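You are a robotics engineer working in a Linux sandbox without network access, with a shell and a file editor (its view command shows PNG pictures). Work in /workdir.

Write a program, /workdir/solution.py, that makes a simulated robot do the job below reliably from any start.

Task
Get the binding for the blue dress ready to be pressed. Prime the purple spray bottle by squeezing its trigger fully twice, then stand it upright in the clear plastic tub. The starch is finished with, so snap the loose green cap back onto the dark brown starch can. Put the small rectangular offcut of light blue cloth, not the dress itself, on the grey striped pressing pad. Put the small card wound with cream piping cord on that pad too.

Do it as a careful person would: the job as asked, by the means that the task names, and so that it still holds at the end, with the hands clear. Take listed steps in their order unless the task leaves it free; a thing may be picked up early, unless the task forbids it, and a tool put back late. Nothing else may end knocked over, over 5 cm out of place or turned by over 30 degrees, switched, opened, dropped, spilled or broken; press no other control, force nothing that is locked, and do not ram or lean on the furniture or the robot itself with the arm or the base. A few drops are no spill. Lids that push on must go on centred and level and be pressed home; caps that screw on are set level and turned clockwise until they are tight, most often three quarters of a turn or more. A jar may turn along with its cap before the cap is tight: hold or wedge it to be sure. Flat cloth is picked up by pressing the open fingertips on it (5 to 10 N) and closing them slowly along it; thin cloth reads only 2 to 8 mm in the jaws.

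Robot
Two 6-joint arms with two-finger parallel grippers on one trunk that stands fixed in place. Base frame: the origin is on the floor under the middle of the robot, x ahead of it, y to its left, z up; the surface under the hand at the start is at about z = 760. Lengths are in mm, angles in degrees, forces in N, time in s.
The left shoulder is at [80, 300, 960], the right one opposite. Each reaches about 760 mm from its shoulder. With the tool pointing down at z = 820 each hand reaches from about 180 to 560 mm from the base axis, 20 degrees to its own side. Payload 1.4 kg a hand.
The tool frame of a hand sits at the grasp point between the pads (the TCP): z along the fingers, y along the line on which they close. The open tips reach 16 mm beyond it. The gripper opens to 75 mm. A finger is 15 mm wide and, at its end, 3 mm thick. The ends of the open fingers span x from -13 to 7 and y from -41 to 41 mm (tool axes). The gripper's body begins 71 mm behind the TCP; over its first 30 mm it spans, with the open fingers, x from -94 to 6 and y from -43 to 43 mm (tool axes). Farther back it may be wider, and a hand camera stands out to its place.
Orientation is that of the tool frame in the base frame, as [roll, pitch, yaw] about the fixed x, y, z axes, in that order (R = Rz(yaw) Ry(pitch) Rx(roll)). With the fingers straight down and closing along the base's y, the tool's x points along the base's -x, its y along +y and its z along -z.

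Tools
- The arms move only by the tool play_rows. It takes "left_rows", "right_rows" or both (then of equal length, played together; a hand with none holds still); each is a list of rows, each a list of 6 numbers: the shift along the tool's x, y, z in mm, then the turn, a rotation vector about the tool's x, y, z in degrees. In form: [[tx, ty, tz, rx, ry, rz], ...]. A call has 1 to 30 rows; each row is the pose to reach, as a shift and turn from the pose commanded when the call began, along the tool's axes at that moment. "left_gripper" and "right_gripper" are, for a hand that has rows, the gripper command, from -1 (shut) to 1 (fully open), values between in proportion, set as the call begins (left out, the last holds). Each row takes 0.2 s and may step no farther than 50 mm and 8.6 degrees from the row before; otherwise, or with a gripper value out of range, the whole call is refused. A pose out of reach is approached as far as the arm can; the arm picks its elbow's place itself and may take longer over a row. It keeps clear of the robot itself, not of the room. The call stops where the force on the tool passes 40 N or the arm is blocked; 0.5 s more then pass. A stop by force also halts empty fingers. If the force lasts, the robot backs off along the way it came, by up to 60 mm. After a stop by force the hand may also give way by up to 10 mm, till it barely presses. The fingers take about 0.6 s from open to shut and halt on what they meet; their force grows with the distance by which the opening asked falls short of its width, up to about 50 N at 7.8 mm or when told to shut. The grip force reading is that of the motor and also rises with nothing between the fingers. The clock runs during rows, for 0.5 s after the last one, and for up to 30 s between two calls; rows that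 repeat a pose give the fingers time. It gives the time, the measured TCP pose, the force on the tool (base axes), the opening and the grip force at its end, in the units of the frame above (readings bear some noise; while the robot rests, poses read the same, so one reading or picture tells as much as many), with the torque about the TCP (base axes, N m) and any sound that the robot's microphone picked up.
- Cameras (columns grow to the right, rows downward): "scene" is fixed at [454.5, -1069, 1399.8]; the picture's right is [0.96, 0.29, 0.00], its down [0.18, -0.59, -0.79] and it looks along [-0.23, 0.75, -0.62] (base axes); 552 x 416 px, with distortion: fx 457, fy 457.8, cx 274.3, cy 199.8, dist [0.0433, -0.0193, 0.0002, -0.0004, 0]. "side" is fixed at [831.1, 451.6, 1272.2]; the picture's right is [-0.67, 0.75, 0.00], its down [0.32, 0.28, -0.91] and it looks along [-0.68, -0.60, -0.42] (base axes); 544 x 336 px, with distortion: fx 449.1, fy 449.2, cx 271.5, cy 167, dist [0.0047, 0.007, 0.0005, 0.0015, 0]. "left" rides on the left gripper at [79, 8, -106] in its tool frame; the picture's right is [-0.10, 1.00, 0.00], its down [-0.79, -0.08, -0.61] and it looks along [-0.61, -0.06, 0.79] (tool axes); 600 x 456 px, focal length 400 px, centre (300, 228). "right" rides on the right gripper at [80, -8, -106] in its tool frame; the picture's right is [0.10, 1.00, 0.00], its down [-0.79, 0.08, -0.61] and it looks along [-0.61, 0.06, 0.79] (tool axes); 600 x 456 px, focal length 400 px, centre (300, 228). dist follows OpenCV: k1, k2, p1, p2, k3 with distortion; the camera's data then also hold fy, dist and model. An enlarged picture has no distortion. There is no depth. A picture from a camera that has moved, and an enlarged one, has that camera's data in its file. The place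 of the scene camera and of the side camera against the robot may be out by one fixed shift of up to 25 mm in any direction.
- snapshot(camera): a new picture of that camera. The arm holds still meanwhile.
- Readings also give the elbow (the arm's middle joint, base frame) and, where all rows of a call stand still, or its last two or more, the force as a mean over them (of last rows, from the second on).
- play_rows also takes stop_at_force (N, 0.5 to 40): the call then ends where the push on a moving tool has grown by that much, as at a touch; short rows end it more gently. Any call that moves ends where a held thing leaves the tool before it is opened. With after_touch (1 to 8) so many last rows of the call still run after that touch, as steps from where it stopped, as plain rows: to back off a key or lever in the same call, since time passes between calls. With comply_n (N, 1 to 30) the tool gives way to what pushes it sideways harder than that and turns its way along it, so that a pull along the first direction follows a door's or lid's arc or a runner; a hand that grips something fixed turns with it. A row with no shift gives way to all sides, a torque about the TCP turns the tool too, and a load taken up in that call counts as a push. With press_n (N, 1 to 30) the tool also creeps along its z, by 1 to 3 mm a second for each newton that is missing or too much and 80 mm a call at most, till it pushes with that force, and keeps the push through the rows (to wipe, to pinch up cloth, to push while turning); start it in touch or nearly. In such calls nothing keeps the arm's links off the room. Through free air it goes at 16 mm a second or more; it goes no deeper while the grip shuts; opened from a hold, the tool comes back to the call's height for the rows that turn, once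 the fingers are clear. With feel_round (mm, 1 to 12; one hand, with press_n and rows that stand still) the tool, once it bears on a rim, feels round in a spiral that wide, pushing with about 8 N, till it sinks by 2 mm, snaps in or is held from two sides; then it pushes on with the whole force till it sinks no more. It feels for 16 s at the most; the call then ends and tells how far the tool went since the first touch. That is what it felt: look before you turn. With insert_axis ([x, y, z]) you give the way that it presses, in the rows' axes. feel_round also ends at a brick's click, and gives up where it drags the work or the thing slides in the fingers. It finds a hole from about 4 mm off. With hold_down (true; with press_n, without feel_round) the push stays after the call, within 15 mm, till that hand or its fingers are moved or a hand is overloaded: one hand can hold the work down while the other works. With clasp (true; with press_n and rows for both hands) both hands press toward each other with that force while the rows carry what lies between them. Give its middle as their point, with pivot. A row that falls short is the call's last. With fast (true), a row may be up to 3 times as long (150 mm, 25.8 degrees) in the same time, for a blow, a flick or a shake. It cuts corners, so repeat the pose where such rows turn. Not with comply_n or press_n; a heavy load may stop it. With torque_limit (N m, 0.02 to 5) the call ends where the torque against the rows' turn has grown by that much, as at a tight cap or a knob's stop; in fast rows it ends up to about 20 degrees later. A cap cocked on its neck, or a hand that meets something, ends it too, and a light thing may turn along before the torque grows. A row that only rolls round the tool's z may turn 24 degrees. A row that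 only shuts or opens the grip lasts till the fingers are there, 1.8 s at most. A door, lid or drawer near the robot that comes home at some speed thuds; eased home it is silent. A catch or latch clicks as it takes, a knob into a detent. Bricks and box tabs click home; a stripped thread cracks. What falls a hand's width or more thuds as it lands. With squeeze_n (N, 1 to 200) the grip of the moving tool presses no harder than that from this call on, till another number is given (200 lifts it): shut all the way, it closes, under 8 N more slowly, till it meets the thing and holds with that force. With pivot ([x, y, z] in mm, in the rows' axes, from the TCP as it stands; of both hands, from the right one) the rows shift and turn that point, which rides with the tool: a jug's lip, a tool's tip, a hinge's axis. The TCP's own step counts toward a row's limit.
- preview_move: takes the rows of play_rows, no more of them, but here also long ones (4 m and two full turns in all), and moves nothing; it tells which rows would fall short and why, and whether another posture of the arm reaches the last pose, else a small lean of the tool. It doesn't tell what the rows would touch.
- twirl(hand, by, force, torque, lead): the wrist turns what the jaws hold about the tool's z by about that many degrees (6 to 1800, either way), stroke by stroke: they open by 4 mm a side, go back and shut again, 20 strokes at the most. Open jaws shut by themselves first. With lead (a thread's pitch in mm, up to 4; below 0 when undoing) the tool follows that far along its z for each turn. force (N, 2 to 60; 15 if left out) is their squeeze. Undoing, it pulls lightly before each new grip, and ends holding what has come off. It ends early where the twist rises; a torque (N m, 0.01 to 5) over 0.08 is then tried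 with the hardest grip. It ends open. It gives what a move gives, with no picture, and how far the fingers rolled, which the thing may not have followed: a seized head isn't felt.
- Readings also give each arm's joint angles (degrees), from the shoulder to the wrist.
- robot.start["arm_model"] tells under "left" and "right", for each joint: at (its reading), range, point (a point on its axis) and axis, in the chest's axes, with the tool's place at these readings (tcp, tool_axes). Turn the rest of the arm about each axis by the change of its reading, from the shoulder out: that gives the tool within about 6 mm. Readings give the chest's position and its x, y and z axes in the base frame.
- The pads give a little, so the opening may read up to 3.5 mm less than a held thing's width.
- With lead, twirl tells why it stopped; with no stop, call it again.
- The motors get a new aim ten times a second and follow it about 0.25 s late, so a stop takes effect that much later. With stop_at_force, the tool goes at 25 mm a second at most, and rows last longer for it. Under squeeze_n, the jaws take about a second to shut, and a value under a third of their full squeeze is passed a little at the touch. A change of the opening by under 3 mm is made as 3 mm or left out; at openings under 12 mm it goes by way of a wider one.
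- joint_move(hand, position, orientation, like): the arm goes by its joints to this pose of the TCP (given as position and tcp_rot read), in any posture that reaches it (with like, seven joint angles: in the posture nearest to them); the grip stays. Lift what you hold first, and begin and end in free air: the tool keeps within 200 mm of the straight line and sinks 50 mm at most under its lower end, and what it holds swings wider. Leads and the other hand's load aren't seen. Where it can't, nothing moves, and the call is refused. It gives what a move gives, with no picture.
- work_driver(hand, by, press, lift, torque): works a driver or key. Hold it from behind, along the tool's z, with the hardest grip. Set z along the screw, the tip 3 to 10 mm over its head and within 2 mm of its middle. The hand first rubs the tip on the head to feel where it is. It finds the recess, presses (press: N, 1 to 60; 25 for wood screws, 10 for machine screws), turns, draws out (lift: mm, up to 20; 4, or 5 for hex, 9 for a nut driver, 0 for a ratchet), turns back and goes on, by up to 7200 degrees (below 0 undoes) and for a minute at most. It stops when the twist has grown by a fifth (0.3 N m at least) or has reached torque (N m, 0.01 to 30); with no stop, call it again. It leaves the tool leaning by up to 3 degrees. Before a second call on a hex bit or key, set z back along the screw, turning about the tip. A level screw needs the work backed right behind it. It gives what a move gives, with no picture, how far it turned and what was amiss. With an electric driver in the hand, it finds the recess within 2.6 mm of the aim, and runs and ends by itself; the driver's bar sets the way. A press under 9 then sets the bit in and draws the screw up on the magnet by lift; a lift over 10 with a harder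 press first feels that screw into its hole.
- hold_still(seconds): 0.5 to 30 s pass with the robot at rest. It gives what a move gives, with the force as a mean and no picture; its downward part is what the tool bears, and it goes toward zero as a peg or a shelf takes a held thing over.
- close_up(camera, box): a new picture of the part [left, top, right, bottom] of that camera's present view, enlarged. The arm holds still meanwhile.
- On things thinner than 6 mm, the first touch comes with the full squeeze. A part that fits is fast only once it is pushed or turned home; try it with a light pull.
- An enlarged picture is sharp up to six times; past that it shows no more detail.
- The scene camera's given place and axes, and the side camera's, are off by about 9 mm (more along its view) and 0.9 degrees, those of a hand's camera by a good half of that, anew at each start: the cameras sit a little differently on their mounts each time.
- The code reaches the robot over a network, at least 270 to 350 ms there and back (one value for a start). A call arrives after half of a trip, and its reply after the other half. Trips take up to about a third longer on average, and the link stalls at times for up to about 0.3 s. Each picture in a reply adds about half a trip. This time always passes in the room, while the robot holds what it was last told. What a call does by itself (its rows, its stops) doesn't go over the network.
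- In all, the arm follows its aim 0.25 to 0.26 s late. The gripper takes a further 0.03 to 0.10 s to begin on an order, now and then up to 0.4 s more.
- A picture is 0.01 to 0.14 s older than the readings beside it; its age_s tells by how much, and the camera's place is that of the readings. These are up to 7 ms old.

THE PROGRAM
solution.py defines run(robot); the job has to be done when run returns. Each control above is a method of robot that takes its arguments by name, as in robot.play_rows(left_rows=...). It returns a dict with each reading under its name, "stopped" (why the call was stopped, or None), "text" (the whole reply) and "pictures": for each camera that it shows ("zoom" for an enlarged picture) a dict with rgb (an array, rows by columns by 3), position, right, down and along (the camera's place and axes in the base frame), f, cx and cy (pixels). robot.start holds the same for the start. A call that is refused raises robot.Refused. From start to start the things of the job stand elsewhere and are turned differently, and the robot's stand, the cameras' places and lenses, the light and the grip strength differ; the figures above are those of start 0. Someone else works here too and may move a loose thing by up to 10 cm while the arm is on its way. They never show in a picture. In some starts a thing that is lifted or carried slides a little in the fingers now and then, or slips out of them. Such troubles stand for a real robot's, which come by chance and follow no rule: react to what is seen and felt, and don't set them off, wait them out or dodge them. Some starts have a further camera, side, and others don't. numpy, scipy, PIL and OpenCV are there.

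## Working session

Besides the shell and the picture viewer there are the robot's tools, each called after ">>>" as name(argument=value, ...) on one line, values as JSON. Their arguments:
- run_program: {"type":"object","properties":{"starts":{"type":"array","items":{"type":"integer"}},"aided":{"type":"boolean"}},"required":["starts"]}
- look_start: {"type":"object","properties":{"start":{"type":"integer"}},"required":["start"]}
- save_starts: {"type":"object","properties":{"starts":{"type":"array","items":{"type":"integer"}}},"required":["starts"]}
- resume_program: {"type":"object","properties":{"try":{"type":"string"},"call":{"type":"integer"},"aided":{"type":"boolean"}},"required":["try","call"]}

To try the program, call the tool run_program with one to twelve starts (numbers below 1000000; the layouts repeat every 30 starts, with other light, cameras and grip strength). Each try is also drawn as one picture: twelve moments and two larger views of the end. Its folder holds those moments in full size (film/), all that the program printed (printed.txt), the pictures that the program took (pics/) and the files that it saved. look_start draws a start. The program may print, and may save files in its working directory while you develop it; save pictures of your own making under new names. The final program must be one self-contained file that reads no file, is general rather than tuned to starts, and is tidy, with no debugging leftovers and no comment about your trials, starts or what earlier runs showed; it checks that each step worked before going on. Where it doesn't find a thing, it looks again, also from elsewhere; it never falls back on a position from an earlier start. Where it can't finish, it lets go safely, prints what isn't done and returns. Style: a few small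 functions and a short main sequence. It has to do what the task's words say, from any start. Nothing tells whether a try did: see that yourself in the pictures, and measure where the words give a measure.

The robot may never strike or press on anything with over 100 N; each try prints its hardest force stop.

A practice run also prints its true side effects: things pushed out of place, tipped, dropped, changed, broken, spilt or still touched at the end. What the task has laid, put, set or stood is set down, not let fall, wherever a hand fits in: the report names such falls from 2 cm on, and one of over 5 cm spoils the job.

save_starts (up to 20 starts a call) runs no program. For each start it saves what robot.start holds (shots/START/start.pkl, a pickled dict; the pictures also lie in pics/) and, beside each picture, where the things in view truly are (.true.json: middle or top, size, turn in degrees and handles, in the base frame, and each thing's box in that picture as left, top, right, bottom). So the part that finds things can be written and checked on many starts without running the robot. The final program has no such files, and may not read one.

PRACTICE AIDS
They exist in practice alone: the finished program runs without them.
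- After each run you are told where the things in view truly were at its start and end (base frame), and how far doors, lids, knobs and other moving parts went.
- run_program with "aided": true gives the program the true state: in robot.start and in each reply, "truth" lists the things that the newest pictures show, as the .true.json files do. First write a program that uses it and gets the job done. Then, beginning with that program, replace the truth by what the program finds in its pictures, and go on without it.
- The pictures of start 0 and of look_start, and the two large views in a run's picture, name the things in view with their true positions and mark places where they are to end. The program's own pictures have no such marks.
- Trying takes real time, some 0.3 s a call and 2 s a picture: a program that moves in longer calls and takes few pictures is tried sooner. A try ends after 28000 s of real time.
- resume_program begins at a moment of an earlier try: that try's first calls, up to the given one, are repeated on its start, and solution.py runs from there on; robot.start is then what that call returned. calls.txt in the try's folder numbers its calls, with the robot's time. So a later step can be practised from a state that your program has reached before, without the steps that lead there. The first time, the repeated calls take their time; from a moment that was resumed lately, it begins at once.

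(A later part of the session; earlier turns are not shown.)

```bash
cd /workdir/dev; cat bench.py brep.py y2.py y5.py y6.py x_dbg.py x_res.py; ls /workdir; ls /workdir/runs 2>/dev/null | tail -20
```

```text
import sys,re,os,time
os.environ['OMP_NUM_THREADS']=os.environ['OPENBLAS_NUM_THREADS']='1'
srcdir,level,sel,out=sys.argv[1:5]; only=sys.argv[5:]
exec(open('/workdir/dev/lib.py').read().replace('dev/src/',f'dev/{srcdir}/'))
cv2.setNumThreads(1)
runs=[f.split('/')[-2] for f in sorted(glob.glob('/workdir/runs/*/survey.pkl')) if f.split('/')[-2][:3]>='021']
R={}
def prepared(run,level):
    room,V=with_survey(run)
    for v in V:
        if level: v.rgb=np.uint8((v.rgb*np.exp(level-v.arm.cast[2])).clip(0,255)); v.tints=tints(v.rgb)
    for a in room.arms: a.cast=balance([v for v in V[:14] if v.arm is a])
    return room,V
for run in eval('runs'+sel):
    room,V=prepared(run,0 if run.endswith('240') else float(level)); seen={}
    R[run,'cast']=[a.cast for a in room.arms]; miss=0
    for line in open(f'/workdir/runs/{run}/log.txt'):
        m=re.match(r'\d+ v(\d+) spot (\w+) (\d+) (True|False) ([\d.]+) ?(\[.*?\])?(?: y(-?\d+))?',line)
        g=re.match(r'\d+ v(\d+) glance \w+ (\w+) (True|False) (\[.*?\]) y(-?\d+) l[\d.]+ ([\d.]+)',line)
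        if m:
            k,name,n=int(m[1]),m[2],int(m[3]); ok=m[4]=='True'; ref=np.array(m[6][1:-1].split(),float) if ok else None
            if not ok and n>2 and k!=13: continue
            P=dict(V[k].d['poses']) if k>13 else dict(seen); W=V[k-n+1:k+1]
            if k==13 and ok and name!='offcut': seen[name]=shift(*ref)@turn('z',int(m[7]))
            if only and name not in only: continue
            if name=='offcut':
                f=find_offcut(W,P); R[run,k,'spot',name]=(ok,ref,None if f is None else f.mean(0),0 if f is None else len(f)/1200); continue
            keep=CONVINCING[name]; _b=best; L=[]
            best=lambda fits:(L.append(_b(fits)),L[-1])[1]
            f=find(name,W,{a:b for a,b in P.items() if a!=name},P.get(name)); best=_b
            R[run,k,'first' if k==13 else 'spot',name]=(ok,ref,None if f is None else place(f),L[-1].share)
        elif g:
            k,name=int(g[1]),g[2]
            if only and name not in only: continue
            if name=='can' and any((run,k-j,'glance','can') in R for j in (1,2,3,4)): continue
            room.poses=dict(V[k].d['poses']); _b=best; L=[]
            best=lambda fits:(L.append(_b(fits)),L[-1])[1]
            f=glance(room,V[k].arm,name,[V[k]]); best=_b
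            R[run,k,'glance',name]=(g[3]=='True',np.array(g[4][1:-1].split(),float),None if f is None else place(f),L[-1].share)
    pickle.dump(R,open(f'/workdir/dev/b_{out}.pkl','wb'))
import sys,pickle,numpy as np
np.set_printoptions(precision=2,suppress=True)
v='-v' in sys.argv; names=[a for a in sys.argv[1:] if a!='-v']
Rs=[pickle.load(open(f'/workdir/dev/b_{n}.pkl','rb')) for n in names]
keys=[k for k in Rs[0] if len(k)==4 and all(k in R for R in Rs)]
for kind in sorted({k[2:] for k in keys}):
    K=[k for k in keys if k[2:]==kind]; line=f'{kind[0]:6} {kind[1]:6} {len(K):3}'; bad=[]
    for R in Rs:
        G=[k for k in K if R[k][0]]
        lost=[k for k in G if R[k][2] is None]; off=[k for k in G if R[k][2] is not None and np.linalg.norm((R[k][2]-R[k][1])[:2])>(3 if kind[0]=='glance' else 8)]
        gain=[k for k in K if not R[k][0] and R[k][2] is not None]
        line+=f' | lost {len(lost):2} off {len(off):2} new {len(gain)}/{len(K)-len(G)} {np.percentile([R[k][3] for k in G] or [0],[0,10,50])}'.ljust(48)
        bad=[(k[0],k[1],t) for t,l in (('lost',lost),('off',off),('new',gain)) for k in l]
    print(line)
    if v and bad: print('      ',*bad[:8])
exec(open('/workdir/dev/lib.py').read())
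V=logged('034_start221'); print([ (v.d['hand'],v.d['cast']) for v in V[14:26:3]])
casts={v.d['hand']:v.d['cast'] for v in V[14:]}
for v in V[:14]: v.arm=v.arm._replace(cast=casts[v.d['hand']])
W=V[14:]; others={'bottle':V[-1].d['poses']['bottle']}
for g in guesses('can',W,others): print(place(g), fit('can',g,W,others).share)
p,s=fit('can',shift(360,2,760),W,others); print(place(p),s)
i=length(MAP-place(p)).argmin()
for sign in SIGNS['can'][1]:
    e=evidence(W,others,*sign); print(sign,e.ravel()[i],[e.ravel()[length(MAP-place(g)).argmin()].round(2) for g in guesses('can',W,others)])
ims=[]
for v in V[16:22]: ims+=[draw(v,{'can':p}),classes(v)]
cv2.imwrite('/workdir/view/s8.png',cv2.resize(np.vstack([np.hstack(ims[i:i+4]) for i in (0,4,8)]),None,fx=.65,fy=.65,interpolation=cv2.INTER_AREA)[...,::-1])
import sys
sys.argv=['','src_033','0','[:0]','x']
exec(open('/workdir/dev/bench.py').read())
D={}
for run in [f.split('/')[-2] for f in sorted(glob.glob('/workdir/runs/*/survey.pkl')) if f.split('/')[-2][:3]>='017']:
    room,V=prepared(run,0); c=list(pickle.load(open(f'/workdir/runs/{run}/survey.pkl','rb')).values())[0]; P={k:np.array(v) for k,v in c['poses'].items()}
    for a in room.arms:
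        W=[v for v in V[:14] if v.arm is a]; d={'cast':a.cast}
        sil=[{n:v.silhouette(n,P[n]) for n in P} for v in W]
        for n in ('pad','card','tub'):
            px=np.vstack([v.tints[grow(s[n],-4)&v.free&~s['bottle']&~s['can']&(v.rgb.max(2)<248)] for v,s in zip(W,sil)]); d[n]=np.median(px,0) if len(px)>200 else np.full(3,np.nan)
        px=np.vstack([v.tints[v.free][::7] for v in W]); t=px-a.cast
        m=(t[:,2]<-0.55)&(t[:,0]-t[:,1]<1.15)&(t[:,0]>0.15)&(t[:,1]<-0.15); d['table']=np.median(px[m],0)
        d['px']=np.float16(np.vstack([np.c_[v.tints[v.free],v.rgb.max(2)[v.free]][::53] for v in W]))
        D[run,a.name]=d
pickle.dump(D,open('tints.pkl','wb'))
import pickle,numpy as np
np.set_printoptions(precision=2,suppress=True,linewidth=190)
D=pickle.load(open('tints.pkl','rb')); K=list(D); i=K.index(('034_start240','right'))
f=lambda x:np.c_[x[:,0]-x[:,1],x[:,0]+x[:,1],x[:,2]]
A={n:f(np.array([D[k][n] for k in K])) for n in ('cast','pad','card','tub','table')}
for n in ('table','pad','card','tub'):
    d=A[n]-A['cast']; print(n,'mean',np.nanmean(d,0),'sd',np.nanstd(d,0).round(3),'range r-b',np.nanpercentile(d[:,0],[0,2,98,100]),'240R',d[i])
t=A['table']-A['cast']; s=t[:,0]/t[:,0].mean()
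for n in ('pad','card','tub'):
    d=(A[n]-A['cast'])[:,:2]/s[:,None]; print('scaled',n,np.nanmean(d,0),np.nanstd(d,0)*10,np.nanpercentile(d[:,0],[0,2,98,100]),'240R',d[i])
    d=(A[n]-A['table']); print('  vs table',np.nanmean(d,0),np.nanstd(d,0)*10,'240R',d[i])
print(np.corrcoef(t[:,0],t[:,2])[0,1],np.corrcoef(t[:,0],A['cast'][:,2])[0,1])
def lean(pose):
    """The angle between a pose's z axis and the vertical."""
    return math.degrees(math.acos(np.clip(pose[2, 2], -1, 1)))


import pickle,traceback,time,functools
np.set_printoptions(precision=1,suppress=True,linewidth=190)
LOG=[];VIEWS=[];ROOM=[];TRUE={}
def say(*a): print(f"{max(x.reply['clock'] for x in ROOM[0].arms):.0f}" if ROOM else '',*a,file=open('log.txt','a'))
def pp(P): return f"{place(P)} y{heading(P[:,0]):.0f} l{lean(P):.1f}"
def note(r):
    for t in r.get('truth',[]):
        if 'centre' in t: TRUE[t['name']]=t
def zoom(room,X,half=130):
    p=room.robot.start['pictures']['scene']; s=apply(inverse(camera_pose(p)),X); u=np.array([p['cx'],p['cy']])+p['f']*s[:2]/s[2]; h=p['f']*half/s[2]
    note(room.robot.close_up(camera='scene',box=[int(v) for v in np.clip(np.r_[u-h,u+h],0,[551,415]*2)]))
def hook(owner,name,after):
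    f=owner[name] if isinstance(owner,dict) else getattr(owner,name)
    @functools.wraps(f)
    def g(*a,**k):
        try: r=f(*a,**k)
        except Trouble as e:
            if not hasattr(e,'said'): e.said=1; say('TROUBLE in',name,e)
            raise
        after(r,*a,**k); return r
    owner.__setitem__(name,g) if isinstance(owner,dict) else setattr(owner,name,g)
G=globals()
def _play(r,self,commands,o):
    LOG.append(dict(hand=self.name,cmd=self.command,known=self.command_known,q=self.motors,tool=self.tool,o=o,r={k:v for k,v in self.reply.items() if k!='truth'}))
    if not r: say('  stop',self.name,self.reply['stopped'][:110])
    for l in self.reply['text'].split('\n'):
        if not l.startswith(('clock','left_','right_','chest','stopped')) and l.strip() and 'joints allow' not in l and 'stops so far' not in l: say('  ',l[:120])
hook(Arm,'call',_play); hook(Room,'__init__',lambda r,self,robot:ROOM.append(self))
hook(View,'__init__',lambda r,self,room,arm,picture=None:VIEWS.append(dict(hand=arm.name,pose=self.pose,joints=self.joints,tool=arm.tool,cast=arm.cast,free=np.packbits(self.free),png=cv2.imencode('.png',self.rgb)[1],poses=dict(room.poses),offcut=room.offcut,load=arm.load,hold=arm.hold,opening=arm.opening)))
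LAST={}
hook(G,'best',lambda r,*a,**k:LAST.update(fit=r))
hook(G,'glance',lambda r,room,arm,name,view=None:say(f'v{len(VIEWS)-1} glance',arm.name,name,r is not None,*((pp(LAST['fit'][0]),round(LAST['fit'][1],2)) if name!='offcut' else ())))
hook(G,'spot',lambda r,room,name,views,*a:say(f'v{len(VIEWS)-1} spot',name,len(views),r,round(LAST['fit'][1],2),'' if not r else pp(room.poses[name]) if name!='offcut' else f'{room.offcut.mean(0)} {len(room.offcut)*16}'))
hook(G,'check_hold',lambda r,room,arm,look=None:say(f'v{len(VIEWS)-1} hold',arm.load,arm.opening,place(arm.hold),pp(room.poses[arm.load]),round(LAST['fit'][1],2) if look else ''))
hook(G,'plan_move',lambda r,room,name,*a,**k:say('plan',name,r[0].name,'tilt',round(180-lean(r[2]@r[1].tool)),r[0].reach(room.poses[name]@r[1].tool).round(),pp(r[2])))
hook(Arm,'set_grip',lambda r,self,opening,squeeze=200:(opening==0 and r>1) and say('  grip',r,self.reading('grip_force')))
hook(Arm,'press',lambda r,self,f,j=None:f and say('  press',f,'' if j is None else place(self.tool)-place(self.frames(j)[-1]),self.reading('contact_force'),self.opening))
for n in ('carry','set_down','reach_for','pick_up','locate'): hook(G,n,lambda *a,**k:None)
hook(G,'plan_pinch',lambda r,room:say('pinch',r[0].name,pp(r[1]),pp(r[2])))
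hook(G,'achieve',lambda r,room,step,*a:say('##',step.__name__,r))
_pc=press_cap
def press_cap(arm,seat):
    if TRUE:
        View(ROOM[0],arm); R=turn('z',-heading(arm.tool[:,0]))[:3,:3]
        say('TRUE cap-seat',R@(np.array(TRUE['starch can cap']['centre'])-TRUE['starch can']['centre']-(0,0,61)),'belief',R@(place(arm.tool@arm.hold)-place(seat)),'hold',R@(place(arm.tool@arm.hold)-place(arm.tool@inverse(arm.grasp.tool))),{k:v for k,v in TRUE['starch can cap'].items() if k not in('name','centre','size','yaw','box')})
    return _pc(arm,seat)
_survey=survey
def survey(room):
    c=CAL.get(round(float(room.robot.start['pictures']['scene']['position'][0]),1))
    if c:
        for a,e in zip(room.arms,c['arms']): a.offsets,a.mount,a.footing,a.cast=map(np.array,e)
        room.poses={k:np.array(p) for k,p in c['poses'].items()}; room.offcut=np.array(c['offcut']); room.floor=TABLE; room.desk=near_edge(room.poses['pad'])
    else:
        _survey(room)
        pickle.dump({round(float(room.robot.start['pictures']['scene']['position'][0]),1):dict(arms=[[x.round(6).tolist() for x in (a.offsets,a.mount,a.footing,a.cast)] for a in room.arms],poses={k:p.round(6).tolist() for k,p in room.poses.items()},offcut=room.offcut.tolist())},open('survey.pkl','wb'))
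_run=G.get('run')
def run(robot):
    note(robot.start); _snap=robot.snapshot
    class R:
        def __getattr__(s,n): return getattr(r0,n)
        def snapshot(s,**k): r=_snap(**k); note(r); return r
    r0,robot=robot,R()
    try:
        if 'trial' in G: room=Room(robot); survey(room); trial(room)
        else: _run(robot)
    except Exception: say(traceback.format_exc()[-700:])
    say('end; cpu',round(time.process_time())); pickle.dump(LOG,open('log.pkl','wb')); pickle.dump(VIEWS,open('views.pkl','wb'))
ST={'arms': [[[-0.348835, -0.128126, 1.138602, -1.534313, 2.846913, -1.46024], [[-0.096464, -0.788889, -0.606918, 79.670647], [0.995326, -0.073597, -0.062534, 8.23134], [0.004665, -0.610113, 0.792301, -107.293612], [0.0, 0.0, 0.0, 1.0]], [[0.999863, -2.8e-05, -0.016566, 9.864822], [-3.6e-05, 0.999992, -0.003882, 4.564139], [0.016566, 0.003882, 0.999855, -5.804195], [0.0, 0.0, 0.0, 1.0]], [-0.04114300012588501, 0.0802450031042099, 5.103582859039307]], [[-0.79283, 0.05427, 0.011215, 4.988629, -0.182306, -0.814353], [[0.096419, -0.788696, -0.607176, 66.285242], [0.995246, 0.08481, 0.04788, -8.688855], [0.013732, -0.608906, 0.793124, -95.600875], [0.0, 0.0, 0.0, 1.0]], [[0.999962, -2e-05, -0.008702, 14.40533], [-3.7e-05, 0.999978, -0.006605, 5.503688], [0.008702, 0.006605, 0.99994, -6.541273], [0.0, 0.0, 0.0, 1.0]], [-0.028971999883651733, 0.0920960009098053, 5.1006999015808105]]], 'poses': {'bottle': [[0.959246, 0.282573, 0.0, 432.269127], [-0.282573, 0.959246, 0.0, -135.938283], [0.0, 0.0, 1.0, 764.0], [0.0, 0.0, 0.0, 1.0]], 'can': [[1.0, 0.0, 0.0, 210.714748], [-0.0, 1.0, 0.0, -214.282639], [0.0, 0.0, 1.0, 760.0], [0.0, 0.0, 0.0, 1.0]], 'cap': [[0.708053, -0.70616, 0.0, 208.140646], [0.70616, 0.708053, 0.0, -214.91748], [0.0, 0.0, 1.0, 865.032006], [0.0, 0.0, 0.0, 1.0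]], 'card': [[-0.609832, -0.792531, 0.0, 234.574022], [0.792531, -0.609832, 0.0, -401.829651], [0.0, 0.0, 1.0, 760.0], [0.0, 0.0, 0.0, 1.0]], 'pad': [[-0.70307, -0.71112, 0.0, 106.514705], [0.71112, -0.70307, 0.0, -561.63418], [0.0, 0.0, 1.0, 760.0], [0.0, 0.0, 0.0, 1.0]], 'tub': [[-0.690633, -0.723205, 0.0, 439.749743], [0.723205, -0.690633, 0.0, -135.269435], [0.0, 0.0, 1.0, 760.0], [0.0, 0.0, 0.0, 1.0]]}, 'offcut': [[104.0, -700.0, 781.0], [108.0, -700.0, 781.0], [100.0, -696.0, 781.0], [104.0, -696.0, 781.0], [108.0, -696.0, 781.0], [112.0, -696.0, 781.0], [96.0, -692.0, 781.0], [100.0, -692.0, 781.0], [104.0, -692.0, 781.0], [108.0, -692.0, 781.0], [112.0, -692.0, 781.0], [116.0, -692.0, 781.0], [92.0, -688.0, 781.0], [96.0, -688.0, 781.0], [100.0, -688.0, 781.0], [104.0, -688.0, 781.0], [108.0, -688.0, 781.0], [112.0, -688.0, 781.0], [116.0, -688.0, 781.0], [84.0, -684.0, 781.0], [88.0, -684.0, 781.0], [92.0, -684.0, 781.0], [96.0, -684.0, 781.0], [100.0, -684.0, 781.0], [104.0, -684.0, 781.0], [108.0, -684.0, 781.0], [112.0, -684.0, 781.0], [116.0, -684.0, 781.0], [120.0, -684.0, 781.0], [80.0, -680.0, 781.0], [84.0, -680.0, 781.0], [88.0, -680.0, 781.0], [92.0, -680.0, 781.0], [96.0, -680.0, 781.0], [100.0, -680.0, 781.0], [104.0, -680.0, 781.0], [108.0, -680.0, 781.0], [112.0, -680.0, 781.0], [116.0, -680.0, 781.0], [120.0, -680.0, 781.0], [124.0, -680.0, 781.0], [76.0, -676.0, 781.0], [80.0, -676.0, 781.0], [84.0, -676.0, 781.0], [88.0, -676.0, 781.0], [92.0, -676.0, 781.0], [96.0, -676.0, 781.0], [100.0, -676.0, 781.0], [104.0, -676.0, 781.0], [108.0, -676.0, 781.0], [112.0, -676.0, 781.0], [116.0, -676.0, 781.0], [120.0, -676.0, 781.0], [124.0, -676.0, 781.0], [128.0, -676.0, 781.0], [72.0, -672.0, 781.0], [76.0, -672.0, 781.0], [80.0, -672.0, 781.0], [84.0,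 -672.0, 781.0], [88.0, -672.0, 781.0], [92.0, -672.0, 781.0], [96.0, -672.0, 781.0], [100.0, -672.0, 781.0], [104.0, -672.0, 781.0], [108.0, -672.0, 781.0], [112.0, -672.0, 781.0], [116.0, -672.0, 781.0], [120.0, -672.0, 781.0], [124.0, -672.0, 781.0], [128.0, -672.0, 781.0], [132.0, -672.0, 781.0], [68.0, -668.0, 781.0], [72.0, -668.0, 781.0], [76.0, -668.0, 781.0], [80.0, -668.0, 781.0], [84.0, -668.0, 781.0], [88.0, -668.0, 781.0], [92.0, -668.0, 781.0], [96.0, -668.0, 781.0], [100.0, -668.0, 781.0], [104.0, -668.0, 781.0], [108.0, -668.0, 781.0], [112.0, -668.0, 781.0], [116.0, -668.0, 781.0], [120.0, -668.0, 781.0], [124.0, -668.0, 781.0], [128.0, -668.0, 781.0], [132.0, -668.0, 781.0], [64.0, -664.0, 781.0], [68.0, -664.0, 781.0], [72.0, -664.0, 781.0], [76.0, -664.0, 781.0], [80.0, -664.0, 781.0], [84.0, -664.0, 781.0], [88.0, -664.0, 781.0], [92.0, -664.0, 781.0], [96.0, -664.0, 781.0], [100.0, -664.0, 781.0], [104.0, -664.0, 781.0], [108.0, -664.0, 781.0], [112.0, -664.0, 781.0], [116.0, -664.0, 781.0], [120.0, -664.0, 781.0], [124.0, -664.0, 781.0], [128.0, -664.0, 781.0], [132.0, -664.0, 781.0], [136.0, -664.0, 781.0], [60.0, -660.0, 781.0], [64.0, -660.0, 781.0], [68.0, -660.0, 781.0], [72.0, -660.0, 781.0], [76.0, -660.0, 781.0], [80.0, -660.0, 781.0], [84.0, -660.0, 781.0], [88.0, -660.0, 781.0], [92.0, -660.0, 781.0], [96.0, -660.0, 781.0], [100.0, -660.0, 781.0], [104.0, -660.0, 781.0], [108.0, -660.0, 781.0], [112.0, -660.0, 781.0], [116.0, -660.0, 781.0], [120.0, -660.0, 781.0], [124.0, -660.0, 781.0], [128.0, -660.0, 781.0], [132.0, -660.0, 781.0], [136.0, -660.0, 781.0], [140.0, -660.0, 781.0], [56.0, -656.0, 781.0], [60.0, -656.0, 781.0], [64.0, -656.0, 781.0], [68.0, -656.0, 781.0], [72.0, -656.0, 781.0], [76.0, -656.0, 781.0], [80.0, -656.0, 781.0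], [84.0, -656.0, 781.0], [88.0, -656.0, 781.0], [92.0, -656.0, 781.0], [96.0, -656.0, 781.0], [100.0, -656.0, 781.0], [104.0, -656.0, 781.0], [108.0, -656.0, 781.0], [112.0, -656.0, 781.0], [116.0, -656.0, 781.0], [120.0, -656.0, 781.0], [124.0, -656.0, 781.0], [128.0, -656.0, 781.0], [132.0, -656.0, 781.0], [136.0, -656.0, 781.0], [140.0, -656.0, 781.0], [144.0, -656.0, 781.0], [52.0, -652.0, 781.0], [56.0, -652.0, 781.0], [60.0, -652.0, 781.0], [64.0, -652.0, 781.0], [68.0, -652.0, 781.0], [72.0, -652.0, 781.0], [76.0, -652.0, 781.0], [80.0, -652.0, 781.0], [84.0, -652.0, 781.0], [88.0, -652.0, 781.0], [92.0, -652.0, 781.0], [96.0, -652.0, 781.0], [100.0, -652.0, 781.0], [104.0, -652.0, 781.0], [108.0, -652.0, 781.0], [112.0, -652.0, 781.0], [116.0, -652.0, 781.0], [120.0, -652.0, 781.0], [124.0, -652.0, 781.0], [128.0, -652.0, 781.0], [132.0, -652.0, 781.0], [136.0, -652.0, 781.0], [140.0, -652.0, 781.0], [144.0, -652.0, 781.0], [148.0, -652.0, 781.0], [48.0, -648.0, 781.0], [52.0, -648.0, 781.0], [56.0, -648.0, 781.0], [60.0, -648.0, 781.0], [64.0, -648.0, 781.0], [68.0, -648.0, 781.0], [72.0, -648.0, 781.0], [76.0, -648.0, 781.0], [80.0, -648.0, 781.0], [84.0, -648.0, 781.0], [88.0, -648.0, 781.0], [92.0, -648.0, 781.0], [96.0, -648.0, 781.0], [100.0, -648.0, 781.0], [104.0, -648.0, 781.0], [108.0, -648.0, 781.0], [112.0, -648.0, 781.0], [116.0, -648.0, 781.0], [120.0, -648.0, 781.0], [124.0, -648.0, 781.0], [128.0, -648.0, 781.0], [132.0, -648.0, 781.0], [136.0, -648.0, 781.0], [140.0, -648.0, 781.0], [144.0, -648.0, 781.0], [148.0, -648.0, 781.0], [48.0, -644.0, 781.0], [52.0, -644.0, 781.0], [56.0, -644.0, 781.0], [60.0, -644.0, 781.0], [64.0, -644.0, 781.0], [68.0, -644.0, 781.0], [72.0, -644.0, 781.0], [76.0, -644.0, 781.0], [80.0, -644.0, 781.0], [84.0, -644.0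, 781.0], [88.0, -644.0, 781.0], [92.0, -644.0, 781.0], [96.0, -644.0, 781.0], [100.0, -644.0, 781.0], [104.0, -644.0, 781.0], [108.0, -644.0, 781.0], [112.0, -644.0, 781.0], [116.0, -644.0, 781.0], [120.0, -644.0, 781.0], [124.0, -644.0, 781.0], [128.0, -644.0, 781.0], [132.0, -644.0, 781.0], [136.0, -644.0, 781.0], [140.0, -644.0, 781.0], [144.0, -644.0, 781.0], [148.0, -644.0, 781.0], [152.0, -644.0, 781.0], [44.0, -640.0, 781.0], [48.0, -640.0, 781.0], [52.0, -640.0, 781.0], [56.0, -640.0, 781.0], [60.0, -640.0, 781.0], [64.0, -640.0, 781.0], [68.0, -640.0, 781.0], [72.0, -640.0, 781.0], [76.0, -640.0, 781.0], [80.0, -640.0, 781.0], [84.0, -640.0, 781.0], [88.0, -640.0, 781.0], [92.0, -640.0, 781.0], [96.0, -640.0, 781.0], [100.0, -640.0, 781.0], [104.0, -640.0, 781.0], [108.0, -640.0, 781.0], [112.0, -640.0, 781.0], [116.0, -640.0, 781.0], [120.0, -640.0, 781.0], [124.0, -640.0, 781.0], [128.0, -640.0, 781.0], [132.0, -640.0, 781.0], [136.0, -640.0, 781.0], [140.0, -640.0, 781.0], [144.0, -640.0, 781.0], [148.0, -640.0, 781.0], [152.0, -640.0, 781.0], [40.0, -636.0, 781.0], [44.0, -636.0, 781.0], [48.0, -636.0, 781.0], [52.0, -636.0, 781.0], [56.0, -636.0, 781.0], [60.0, -636.0, 781.0], [64.0, -636.0, 781.0], [68.0, -636.0, 781.0], [72.0, -636.0, 781.0], [76.0, -636.0, 781.0], [80.0, -636.0, 781.0], [84.0, -636.0, 781.0], [88.0, -636.0, 781.0], [92.0, -636.0, 781.0], [96.0, -636.0, 781.0], [100.0, -636.0, 781.0], [104.0, -636.0, 781.0], [108.0, -636.0, 781.0], [112.0, -636.0, 781.0], [116.0, -636.0, 781.0], [120.0, -636.0, 781.0], [124.0, -636.0, 781.0], [128.0, -636.0, 781.0], [132.0, -636.0, 781.0], [136.0, -636.0, 781.0], [140.0, -636.0, 781.0], [144.0, -636.0, 781.0], [148.0, -636.0, 781.0], [152.0, -636.0, 781.0], [156.0, -636.0, 781.0], [40.0, -632.0, 781.0],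 [44.0, -632.0, 781.0], [48.0, -632.0, 781.0], [52.0, -632.0, 781.0], [56.0, -632.0, 781.0], [60.0, -632.0, 781.0], [64.0, -632.0, 781.0], [68.0, -632.0, 781.0], [72.0, -632.0, 781.0], [76.0, -632.0, 781.0], [80.0, -632.0, 781.0], [84.0, -632.0, 781.0], [88.0, -632.0, 781.0], [92.0, -632.0, 781.0], [96.0, -632.0, 781.0], [100.0, -632.0, 781.0], [104.0, -632.0, 781.0], [108.0, -632.0, 781.0], [112.0, -632.0, 781.0], [116.0, -632.0, 781.0], [120.0, -632.0, 781.0], [124.0, -632.0, 781.0], [128.0, -632.0, 781.0], [132.0, -632.0, 781.0], [136.0, -632.0, 781.0], [140.0, -632.0, 781.0], [144.0, -632.0, 781.0], [148.0, -632.0, 781.0], [152.0, -632.0, 781.0], [156.0, -632.0, 781.0], [40.0, -628.0, 781.0], [44.0, -628.0, 781.0], [48.0, -628.0, 781.0], [52.0, -628.0, 781.0], [56.0, -628.0, 781.0], [60.0, -628.0, 781.0], [64.0, -628.0, 781.0], [68.0, -628.0, 781.0], [72.0, -628.0, 781.0], [76.0, -628.0, 781.0], [80.0, -628.0, 781.0], [84.0, -628.0, 781.0], [88.0, -628.0, 781.0], [92.0, -628.0, 781.0], [96.0, -628.0, 781.0], [100.0, -628.0, 781.0], [104.0, -628.0, 781.0], [108.0, -628.0, 781.0], [112.0, -628.0, 781.0], [116.0, -628.0, 781.0], [120.0, -628.0, 781.0], [124.0, -628.0, 781.0], [128.0, -628.0, 781.0], [132.0, -628.0, 781.0], [136.0, -628.0, 781.0], [140.0, -628.0, 781.0], [144.0, -628.0, 781.0], [148.0, -628.0, 781.0], [152.0, -628.0, 781.0], [156.0, -628.0, 781.0], [160.0, -628.0, 781.0], [44.0, -624.0, 781.0], [48.0, -624.0, 781.0], [52.0, -624.0, 781.0], [56.0, -624.0, 781.0], [60.0, -624.0, 781.0], [64.0, -624.0, 781.0], [68.0, -624.0, 781.0], [72.0, -624.0, 781.0], [76.0, -624.0, 781.0], [80.0, -624.0, 781.0], [84.0, -624.0, 781.0], [88.0, -624.0, 781.0], [92.0, -624.0, 781.0], [96.0, -624.0, 781.0], [100.0, -624.0, 781.0], [104.0, -624.0, 781.0], [108.0, -624.0, 781.0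], [112.0, -624.0, 781.0], [116.0, -624.0, 781.0], [120.0, -624.0, 781.0], [124.0, -624.0, 781.0], [128.0, -624.0, 781.0], [132.0, -624.0, 781.0], [136.0, -624.0, 781.0], [140.0, -624.0, 781.0], [144.0, -624.0, 781.0], [148.0, -624.0, 781.0], [152.0, -624.0, 781.0], [156.0, -624.0, 781.0], [160.0, -624.0, 781.0], [44.0, -620.0, 781.0], [48.0, -620.0, 781.0], [52.0, -620.0, 781.0], [56.0, -620.0, 781.0], [60.0, -620.0, 781.0], [64.0, -620.0, 781.0], [68.0, -620.0, 781.0], [72.0, -620.0, 781.0], [76.0, -620.0, 781.0], [80.0, -620.0, 781.0], [84.0, -620.0, 781.0], [88.0, -620.0, 781.0], [92.0, -620.0, 781.0], [96.0, -620.0, 781.0], [100.0, -620.0, 781.0], [104.0, -620.0, 781.0], [108.0, -620.0, 781.0], [112.0, -620.0, 781.0], [116.0, -620.0, 781.0], [120.0, -620.0, 781.0], [124.0, -620.0, 781.0], [128.0, -620.0, 781.0], [132.0, -620.0, 781.0], [136.0, -620.0, 781.0], [140.0, -620.0, 781.0], [144.0, -620.0, 781.0], [148.0, -620.0, 781.0], [152.0, -620.0, 781.0], [156.0, -620.0, 781.0], [160.0, -620.0, 781.0], [164.0, -620.0, 781.0], [48.0, -616.0, 781.0], [52.0, -616.0, 781.0], [56.0, -616.0, 781.0], [60.0, -616.0, 781.0], [64.0, -616.0, 781.0], [68.0, -616.0, 781.0], [72.0, -616.0, 781.0], [76.0, -616.0, 781.0], [80.0, -616.0, 781.0], [84.0, -616.0, 781.0], [88.0, -616.0, 781.0], [92.0, -616.0, 781.0], [96.0, -616.0, 781.0], [100.0, -616.0, 781.0], [104.0, -616.0, 781.0], [108.0, -616.0, 781.0], [112.0, -616.0, 781.0], [116.0, -616.0, 781.0], [120.0, -616.0, 781.0], [124.0, -616.0, 781.0], [128.0, -616.0, 781.0], [132.0, -616.0, 781.0], [136.0, -616.0, 781.0], [140.0, -616.0, 781.0], [144.0, -616.0, 781.0], [148.0, -616.0, 781.0], [152.0, -616.0, 781.0], [156.0, -616.0, 781.0], [160.0, -616.0, 781.0], [164.0, -616.0, 781.0], [52.0, -612.0, 781.0], [56.0, -612.0, 781.0], [60.0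, -612.0, 781.0], [64.0, -612.0, 781.0], [68.0, -612.0, 781.0], [72.0, -612.0, 781.0], [76.0, -612.0, 781.0], [80.0, -612.0, 781.0], [84.0, -612.0, 781.0], [88.0, -612.0, 781.0], [92.0, -612.0, 781.0], [96.0, -612.0, 781.0], [100.0, -612.0, 781.0], [104.0, -612.0, 781.0], [108.0, -612.0, 781.0], [112.0, -612.0, 781.0], [116.0, -612.0, 781.0], [120.0, -612.0, 781.0], [124.0, -612.0, 781.0], [128.0, -612.0, 781.0], [132.0, -612.0, 781.0], [136.0, -612.0, 781.0], [140.0, -612.0, 781.0], [144.0, -612.0, 781.0], [148.0, -612.0, 781.0], [152.0, -612.0, 781.0], [156.0, -612.0, 781.0], [160.0, -612.0, 781.0], [164.0, -612.0, 781.0], [52.0, -608.0, 781.0], [56.0, -608.0, 781.0], [60.0, -608.0, 781.0], [64.0, -608.0, 781.0], [68.0, -608.0, 781.0], [72.0, -608.0, 781.0], [76.0, -608.0, 781.0], [80.0, -608.0, 781.0], [84.0, -608.0, 781.0], [88.0, -608.0, 781.0], [92.0, -608.0, 781.0], [96.0, -608.0, 781.0], [100.0, -608.0, 781.0], [104.0, -608.0, 781.0], [108.0, -608.0, 781.0], [112.0, -608.0, 781.0], [116.0, -608.0, 781.0], [120.0, -608.0, 781.0], [124.0, -608.0, 781.0], [128.0, -608.0, 781.0], [132.0, -608.0, 781.0], [136.0, -608.0, 781.0], [140.0, -608.0, 781.0], [144.0, -608.0, 781.0], [148.0, -608.0, 781.0], [152.0, -608.0, 781.0], [156.0, -608.0, 781.0], [160.0, -608.0, 781.0], [164.0, -608.0, 781.0], [56.0, -604.0, 781.0], [60.0, -604.0, 781.0], [64.0, -604.0, 781.0], [68.0, -604.0, 781.0], [72.0, -604.0, 781.0], [76.0, -604.0, 781.0], [80.0, -604.0, 781.0], [84.0, -604.0, 781.0], [88.0, -604.0, 781.0], [92.0, -604.0, 781.0], [96.0, -604.0, 781.0], [100.0, -604.0, 781.0], [104.0, -604.0, 781.0], [108.0, -604.0, 781.0], [112.0, -604.0, 781.0], [116.0, -604.0, 781.0], [120.0, -604.0, 781.0], [124.0, -604.0, 781.0], [128.0, -604.0, 781.0], [132.0, -604.0, 781.0], [136.0, -604.0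, 781.0], [140.0, -604.0, 781.0], [144.0, -604.0, 781.0], [148.0, -604.0, 781.0], [152.0, -604.0, 781.0], [156.0, -604.0, 781.0], [160.0, -604.0, 781.0], [60.0, -600.0, 781.0], [64.0, -600.0, 781.0], [68.0, -600.0, 781.0], [72.0, -600.0, 781.0], [76.0, -600.0, 781.0], [80.0, -600.0, 781.0], [84.0, -600.0, 781.0], [88.0, -600.0, 781.0], [92.0, -600.0, 781.0], [96.0, -600.0, 781.0], [100.0, -600.0, 781.0], [104.0, -600.0, 781.0], [108.0, -600.0, 781.0], [112.0, -600.0, 781.0], [116.0, -600.0, 781.0], [120.0, -600.0, 781.0], [124.0, -600.0, 781.0], [128.0, -600.0, 781.0], [132.0, -600.0, 781.0], [136.0, -600.0, 781.0], [140.0, -600.0, 781.0], [144.0, -600.0, 781.0], [148.0, -600.0, 781.0], [152.0, -600.0, 781.0], [156.0, -600.0, 781.0], [64.0, -596.0, 781.0], [68.0, -596.0, 781.0], [72.0, -596.0, 781.0], [76.0, -596.0, 781.0], [80.0, -596.0, 781.0], [84.0, -596.0, 781.0], [88.0, -596.0, 781.0], [92.0, -596.0, 781.0], [96.0, -596.0, 781.0], [100.0, -596.0, 781.0], [104.0, -596.0, 781.0], [108.0, -596.0, 781.0], [112.0, -596.0, 781.0], [116.0, -596.0, 781.0], [120.0, -596.0, 781.0], [124.0, -596.0, 781.0], [128.0, -596.0, 781.0], [132.0, -596.0, 781.0], [136.0, -596.0, 781.0], [140.0, -596.0, 781.0], [144.0, -596.0, 781.0], [68.0, -592.0, 781.0], [72.0, -592.0, 781.0], [76.0, -592.0, 781.0], [80.0, -592.0, 781.0], [84.0, -592.0, 781.0], [88.0, -592.0, 781.0], [92.0, -592.0, 781.0], [96.0, -592.0, 781.0], [100.0, -592.0, 781.0], [104.0, -592.0, 781.0], [108.0, -592.0, 781.0], [112.0, -592.0, 781.0], [116.0, -592.0, 781.0], [120.0, -592.0, 781.0], [124.0, -592.0, 781.0], [128.0, -592.0, 781.0], [132.0, -592.0, 781.0], [136.0, -592.0, 781.0], [140.0, -592.0, 781.0], [76.0, -588.0, 781.0], [80.0, -588.0, 781.0], [84.0, -588.0, 781.0], [88.0, -588.0, 781.0], [92.0, -588.0, 781.0],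 [96.0, -588.0, 781.0], [100.0, -588.0, 781.0], [104.0, -588.0, 781.0], [108.0, -588.0, 781.0], [112.0, -588.0, 781.0], [116.0, -588.0, 781.0], [120.0, -588.0, 781.0], [124.0, -588.0, 781.0], [128.0, -588.0, 781.0], [132.0, -588.0, 781.0], [136.0, -588.0, 781.0], [84.0, -584.0, 781.0], [88.0, -584.0, 781.0], [92.0, -584.0, 781.0], [96.0, -584.0, 781.0], [100.0, -584.0, 781.0], [104.0, -584.0, 781.0], [108.0, -584.0, 781.0], [112.0, -584.0, 781.0], [116.0, -584.0, 781.0], [120.0, -584.0, 781.0], [124.0, -584.0, 781.0], [128.0, -584.0, 781.0], [132.0, -584.0, 781.0], [92.0, -580.0, 781.0], [96.0, -580.0, 781.0], [100.0, -580.0, 781.0], [104.0, -580.0, 781.0], [108.0, -580.0, 781.0], [112.0, -580.0, 781.0], [116.0, -580.0, 781.0], [120.0, -580.0, 781.0], [124.0, -580.0, 781.0], [128.0, -580.0, 781.0], [92.0, -576.0, 781.0], [96.0, -576.0, 781.0], [100.0, -576.0, 781.0], [104.0, -576.0, 781.0], [108.0, -576.0, 781.0], [112.0, -576.0, 781.0], [116.0, -576.0, 781.0], [120.0, -576.0, 781.0], [96.0, -572.0, 781.0], [100.0, -572.0, 781.0], [104.0, -572.0, 781.0], [108.0, -572.0, 781.0], [112.0, -572.0, 781.0], [116.0, -572.0, 781.0], [96.0, -568.0, 781.0], [100.0, -568.0, 781.0], [104.0, -568.0, 781.0], [108.0, -568.0, 781.0], [112.0, -568.0, 781.0], [116.0, -568.0, 781.0], [96.0, -564.0, 781.0], [100.0, -564.0, 781.0], [104.0, -564.0, 781.0], [108.0, -564.0, 781.0], [112.0, -564.0, 781.0], [96.0, -560.0, 781.0], [100.0, -560.0, 781.0], [104.0, -560.0, 781.0], [108.0, -560.0, 781.0], [112.0, -560.0, 781.0], [96.0, -556.0, 781.0], [100.0, -556.0, 781.0], [104.0, -556.0, 781.0], [108.0, -556.0, 781.0], [96.0, -552.0, 781.0], [100.0, -552.0, 781.0], [104.0, -552.0, 781.0], [100.0, -548.0, 781.0]]}
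_init=Arm.__init__
def _i(self,robot,name):
    s=robot.start
    s.setdefault('arm_model',{}).setdefault(name,{'at':s[name+'_joint angles']})
    s.setdefault('pictures',{}).setdefault(name,dict(position=[0,0,0],right=[1,0,0],down=[0,1,0],along=[0,0,1]))
    _init(self,robot,name)
Arm.__init__=_i
def survey(room):
    c=ST
    for a,e in zip(room.arms,c['arms']): a.offsets,a.mount,a.footing,a.cast=map(np.array,e)
    room.poses={k:np.array(p) for k,p in c['poses'].items()}; room.offcut=np.array(c['offcut']); room.floor=TABLE; room.desk=near_edge(room.poses['pad'])
def trial(room):
    locate(room,'card')
    print(achieve(room,*STEPS[-1][1:]))
    for arm in room.arms: room.park(arm)
__pycache__
dev
pics
runs
shots
solution.py
start0
view
030_start213
030_start214
030_start215
031_start210
032_start210
033_start216
033_start217
033_start218
033_start219
033_start220
033_start221
033_start240
033_start241
033_start242
033_start243
033_start244
033_start245
034_start221
034_start240
034_start245
```

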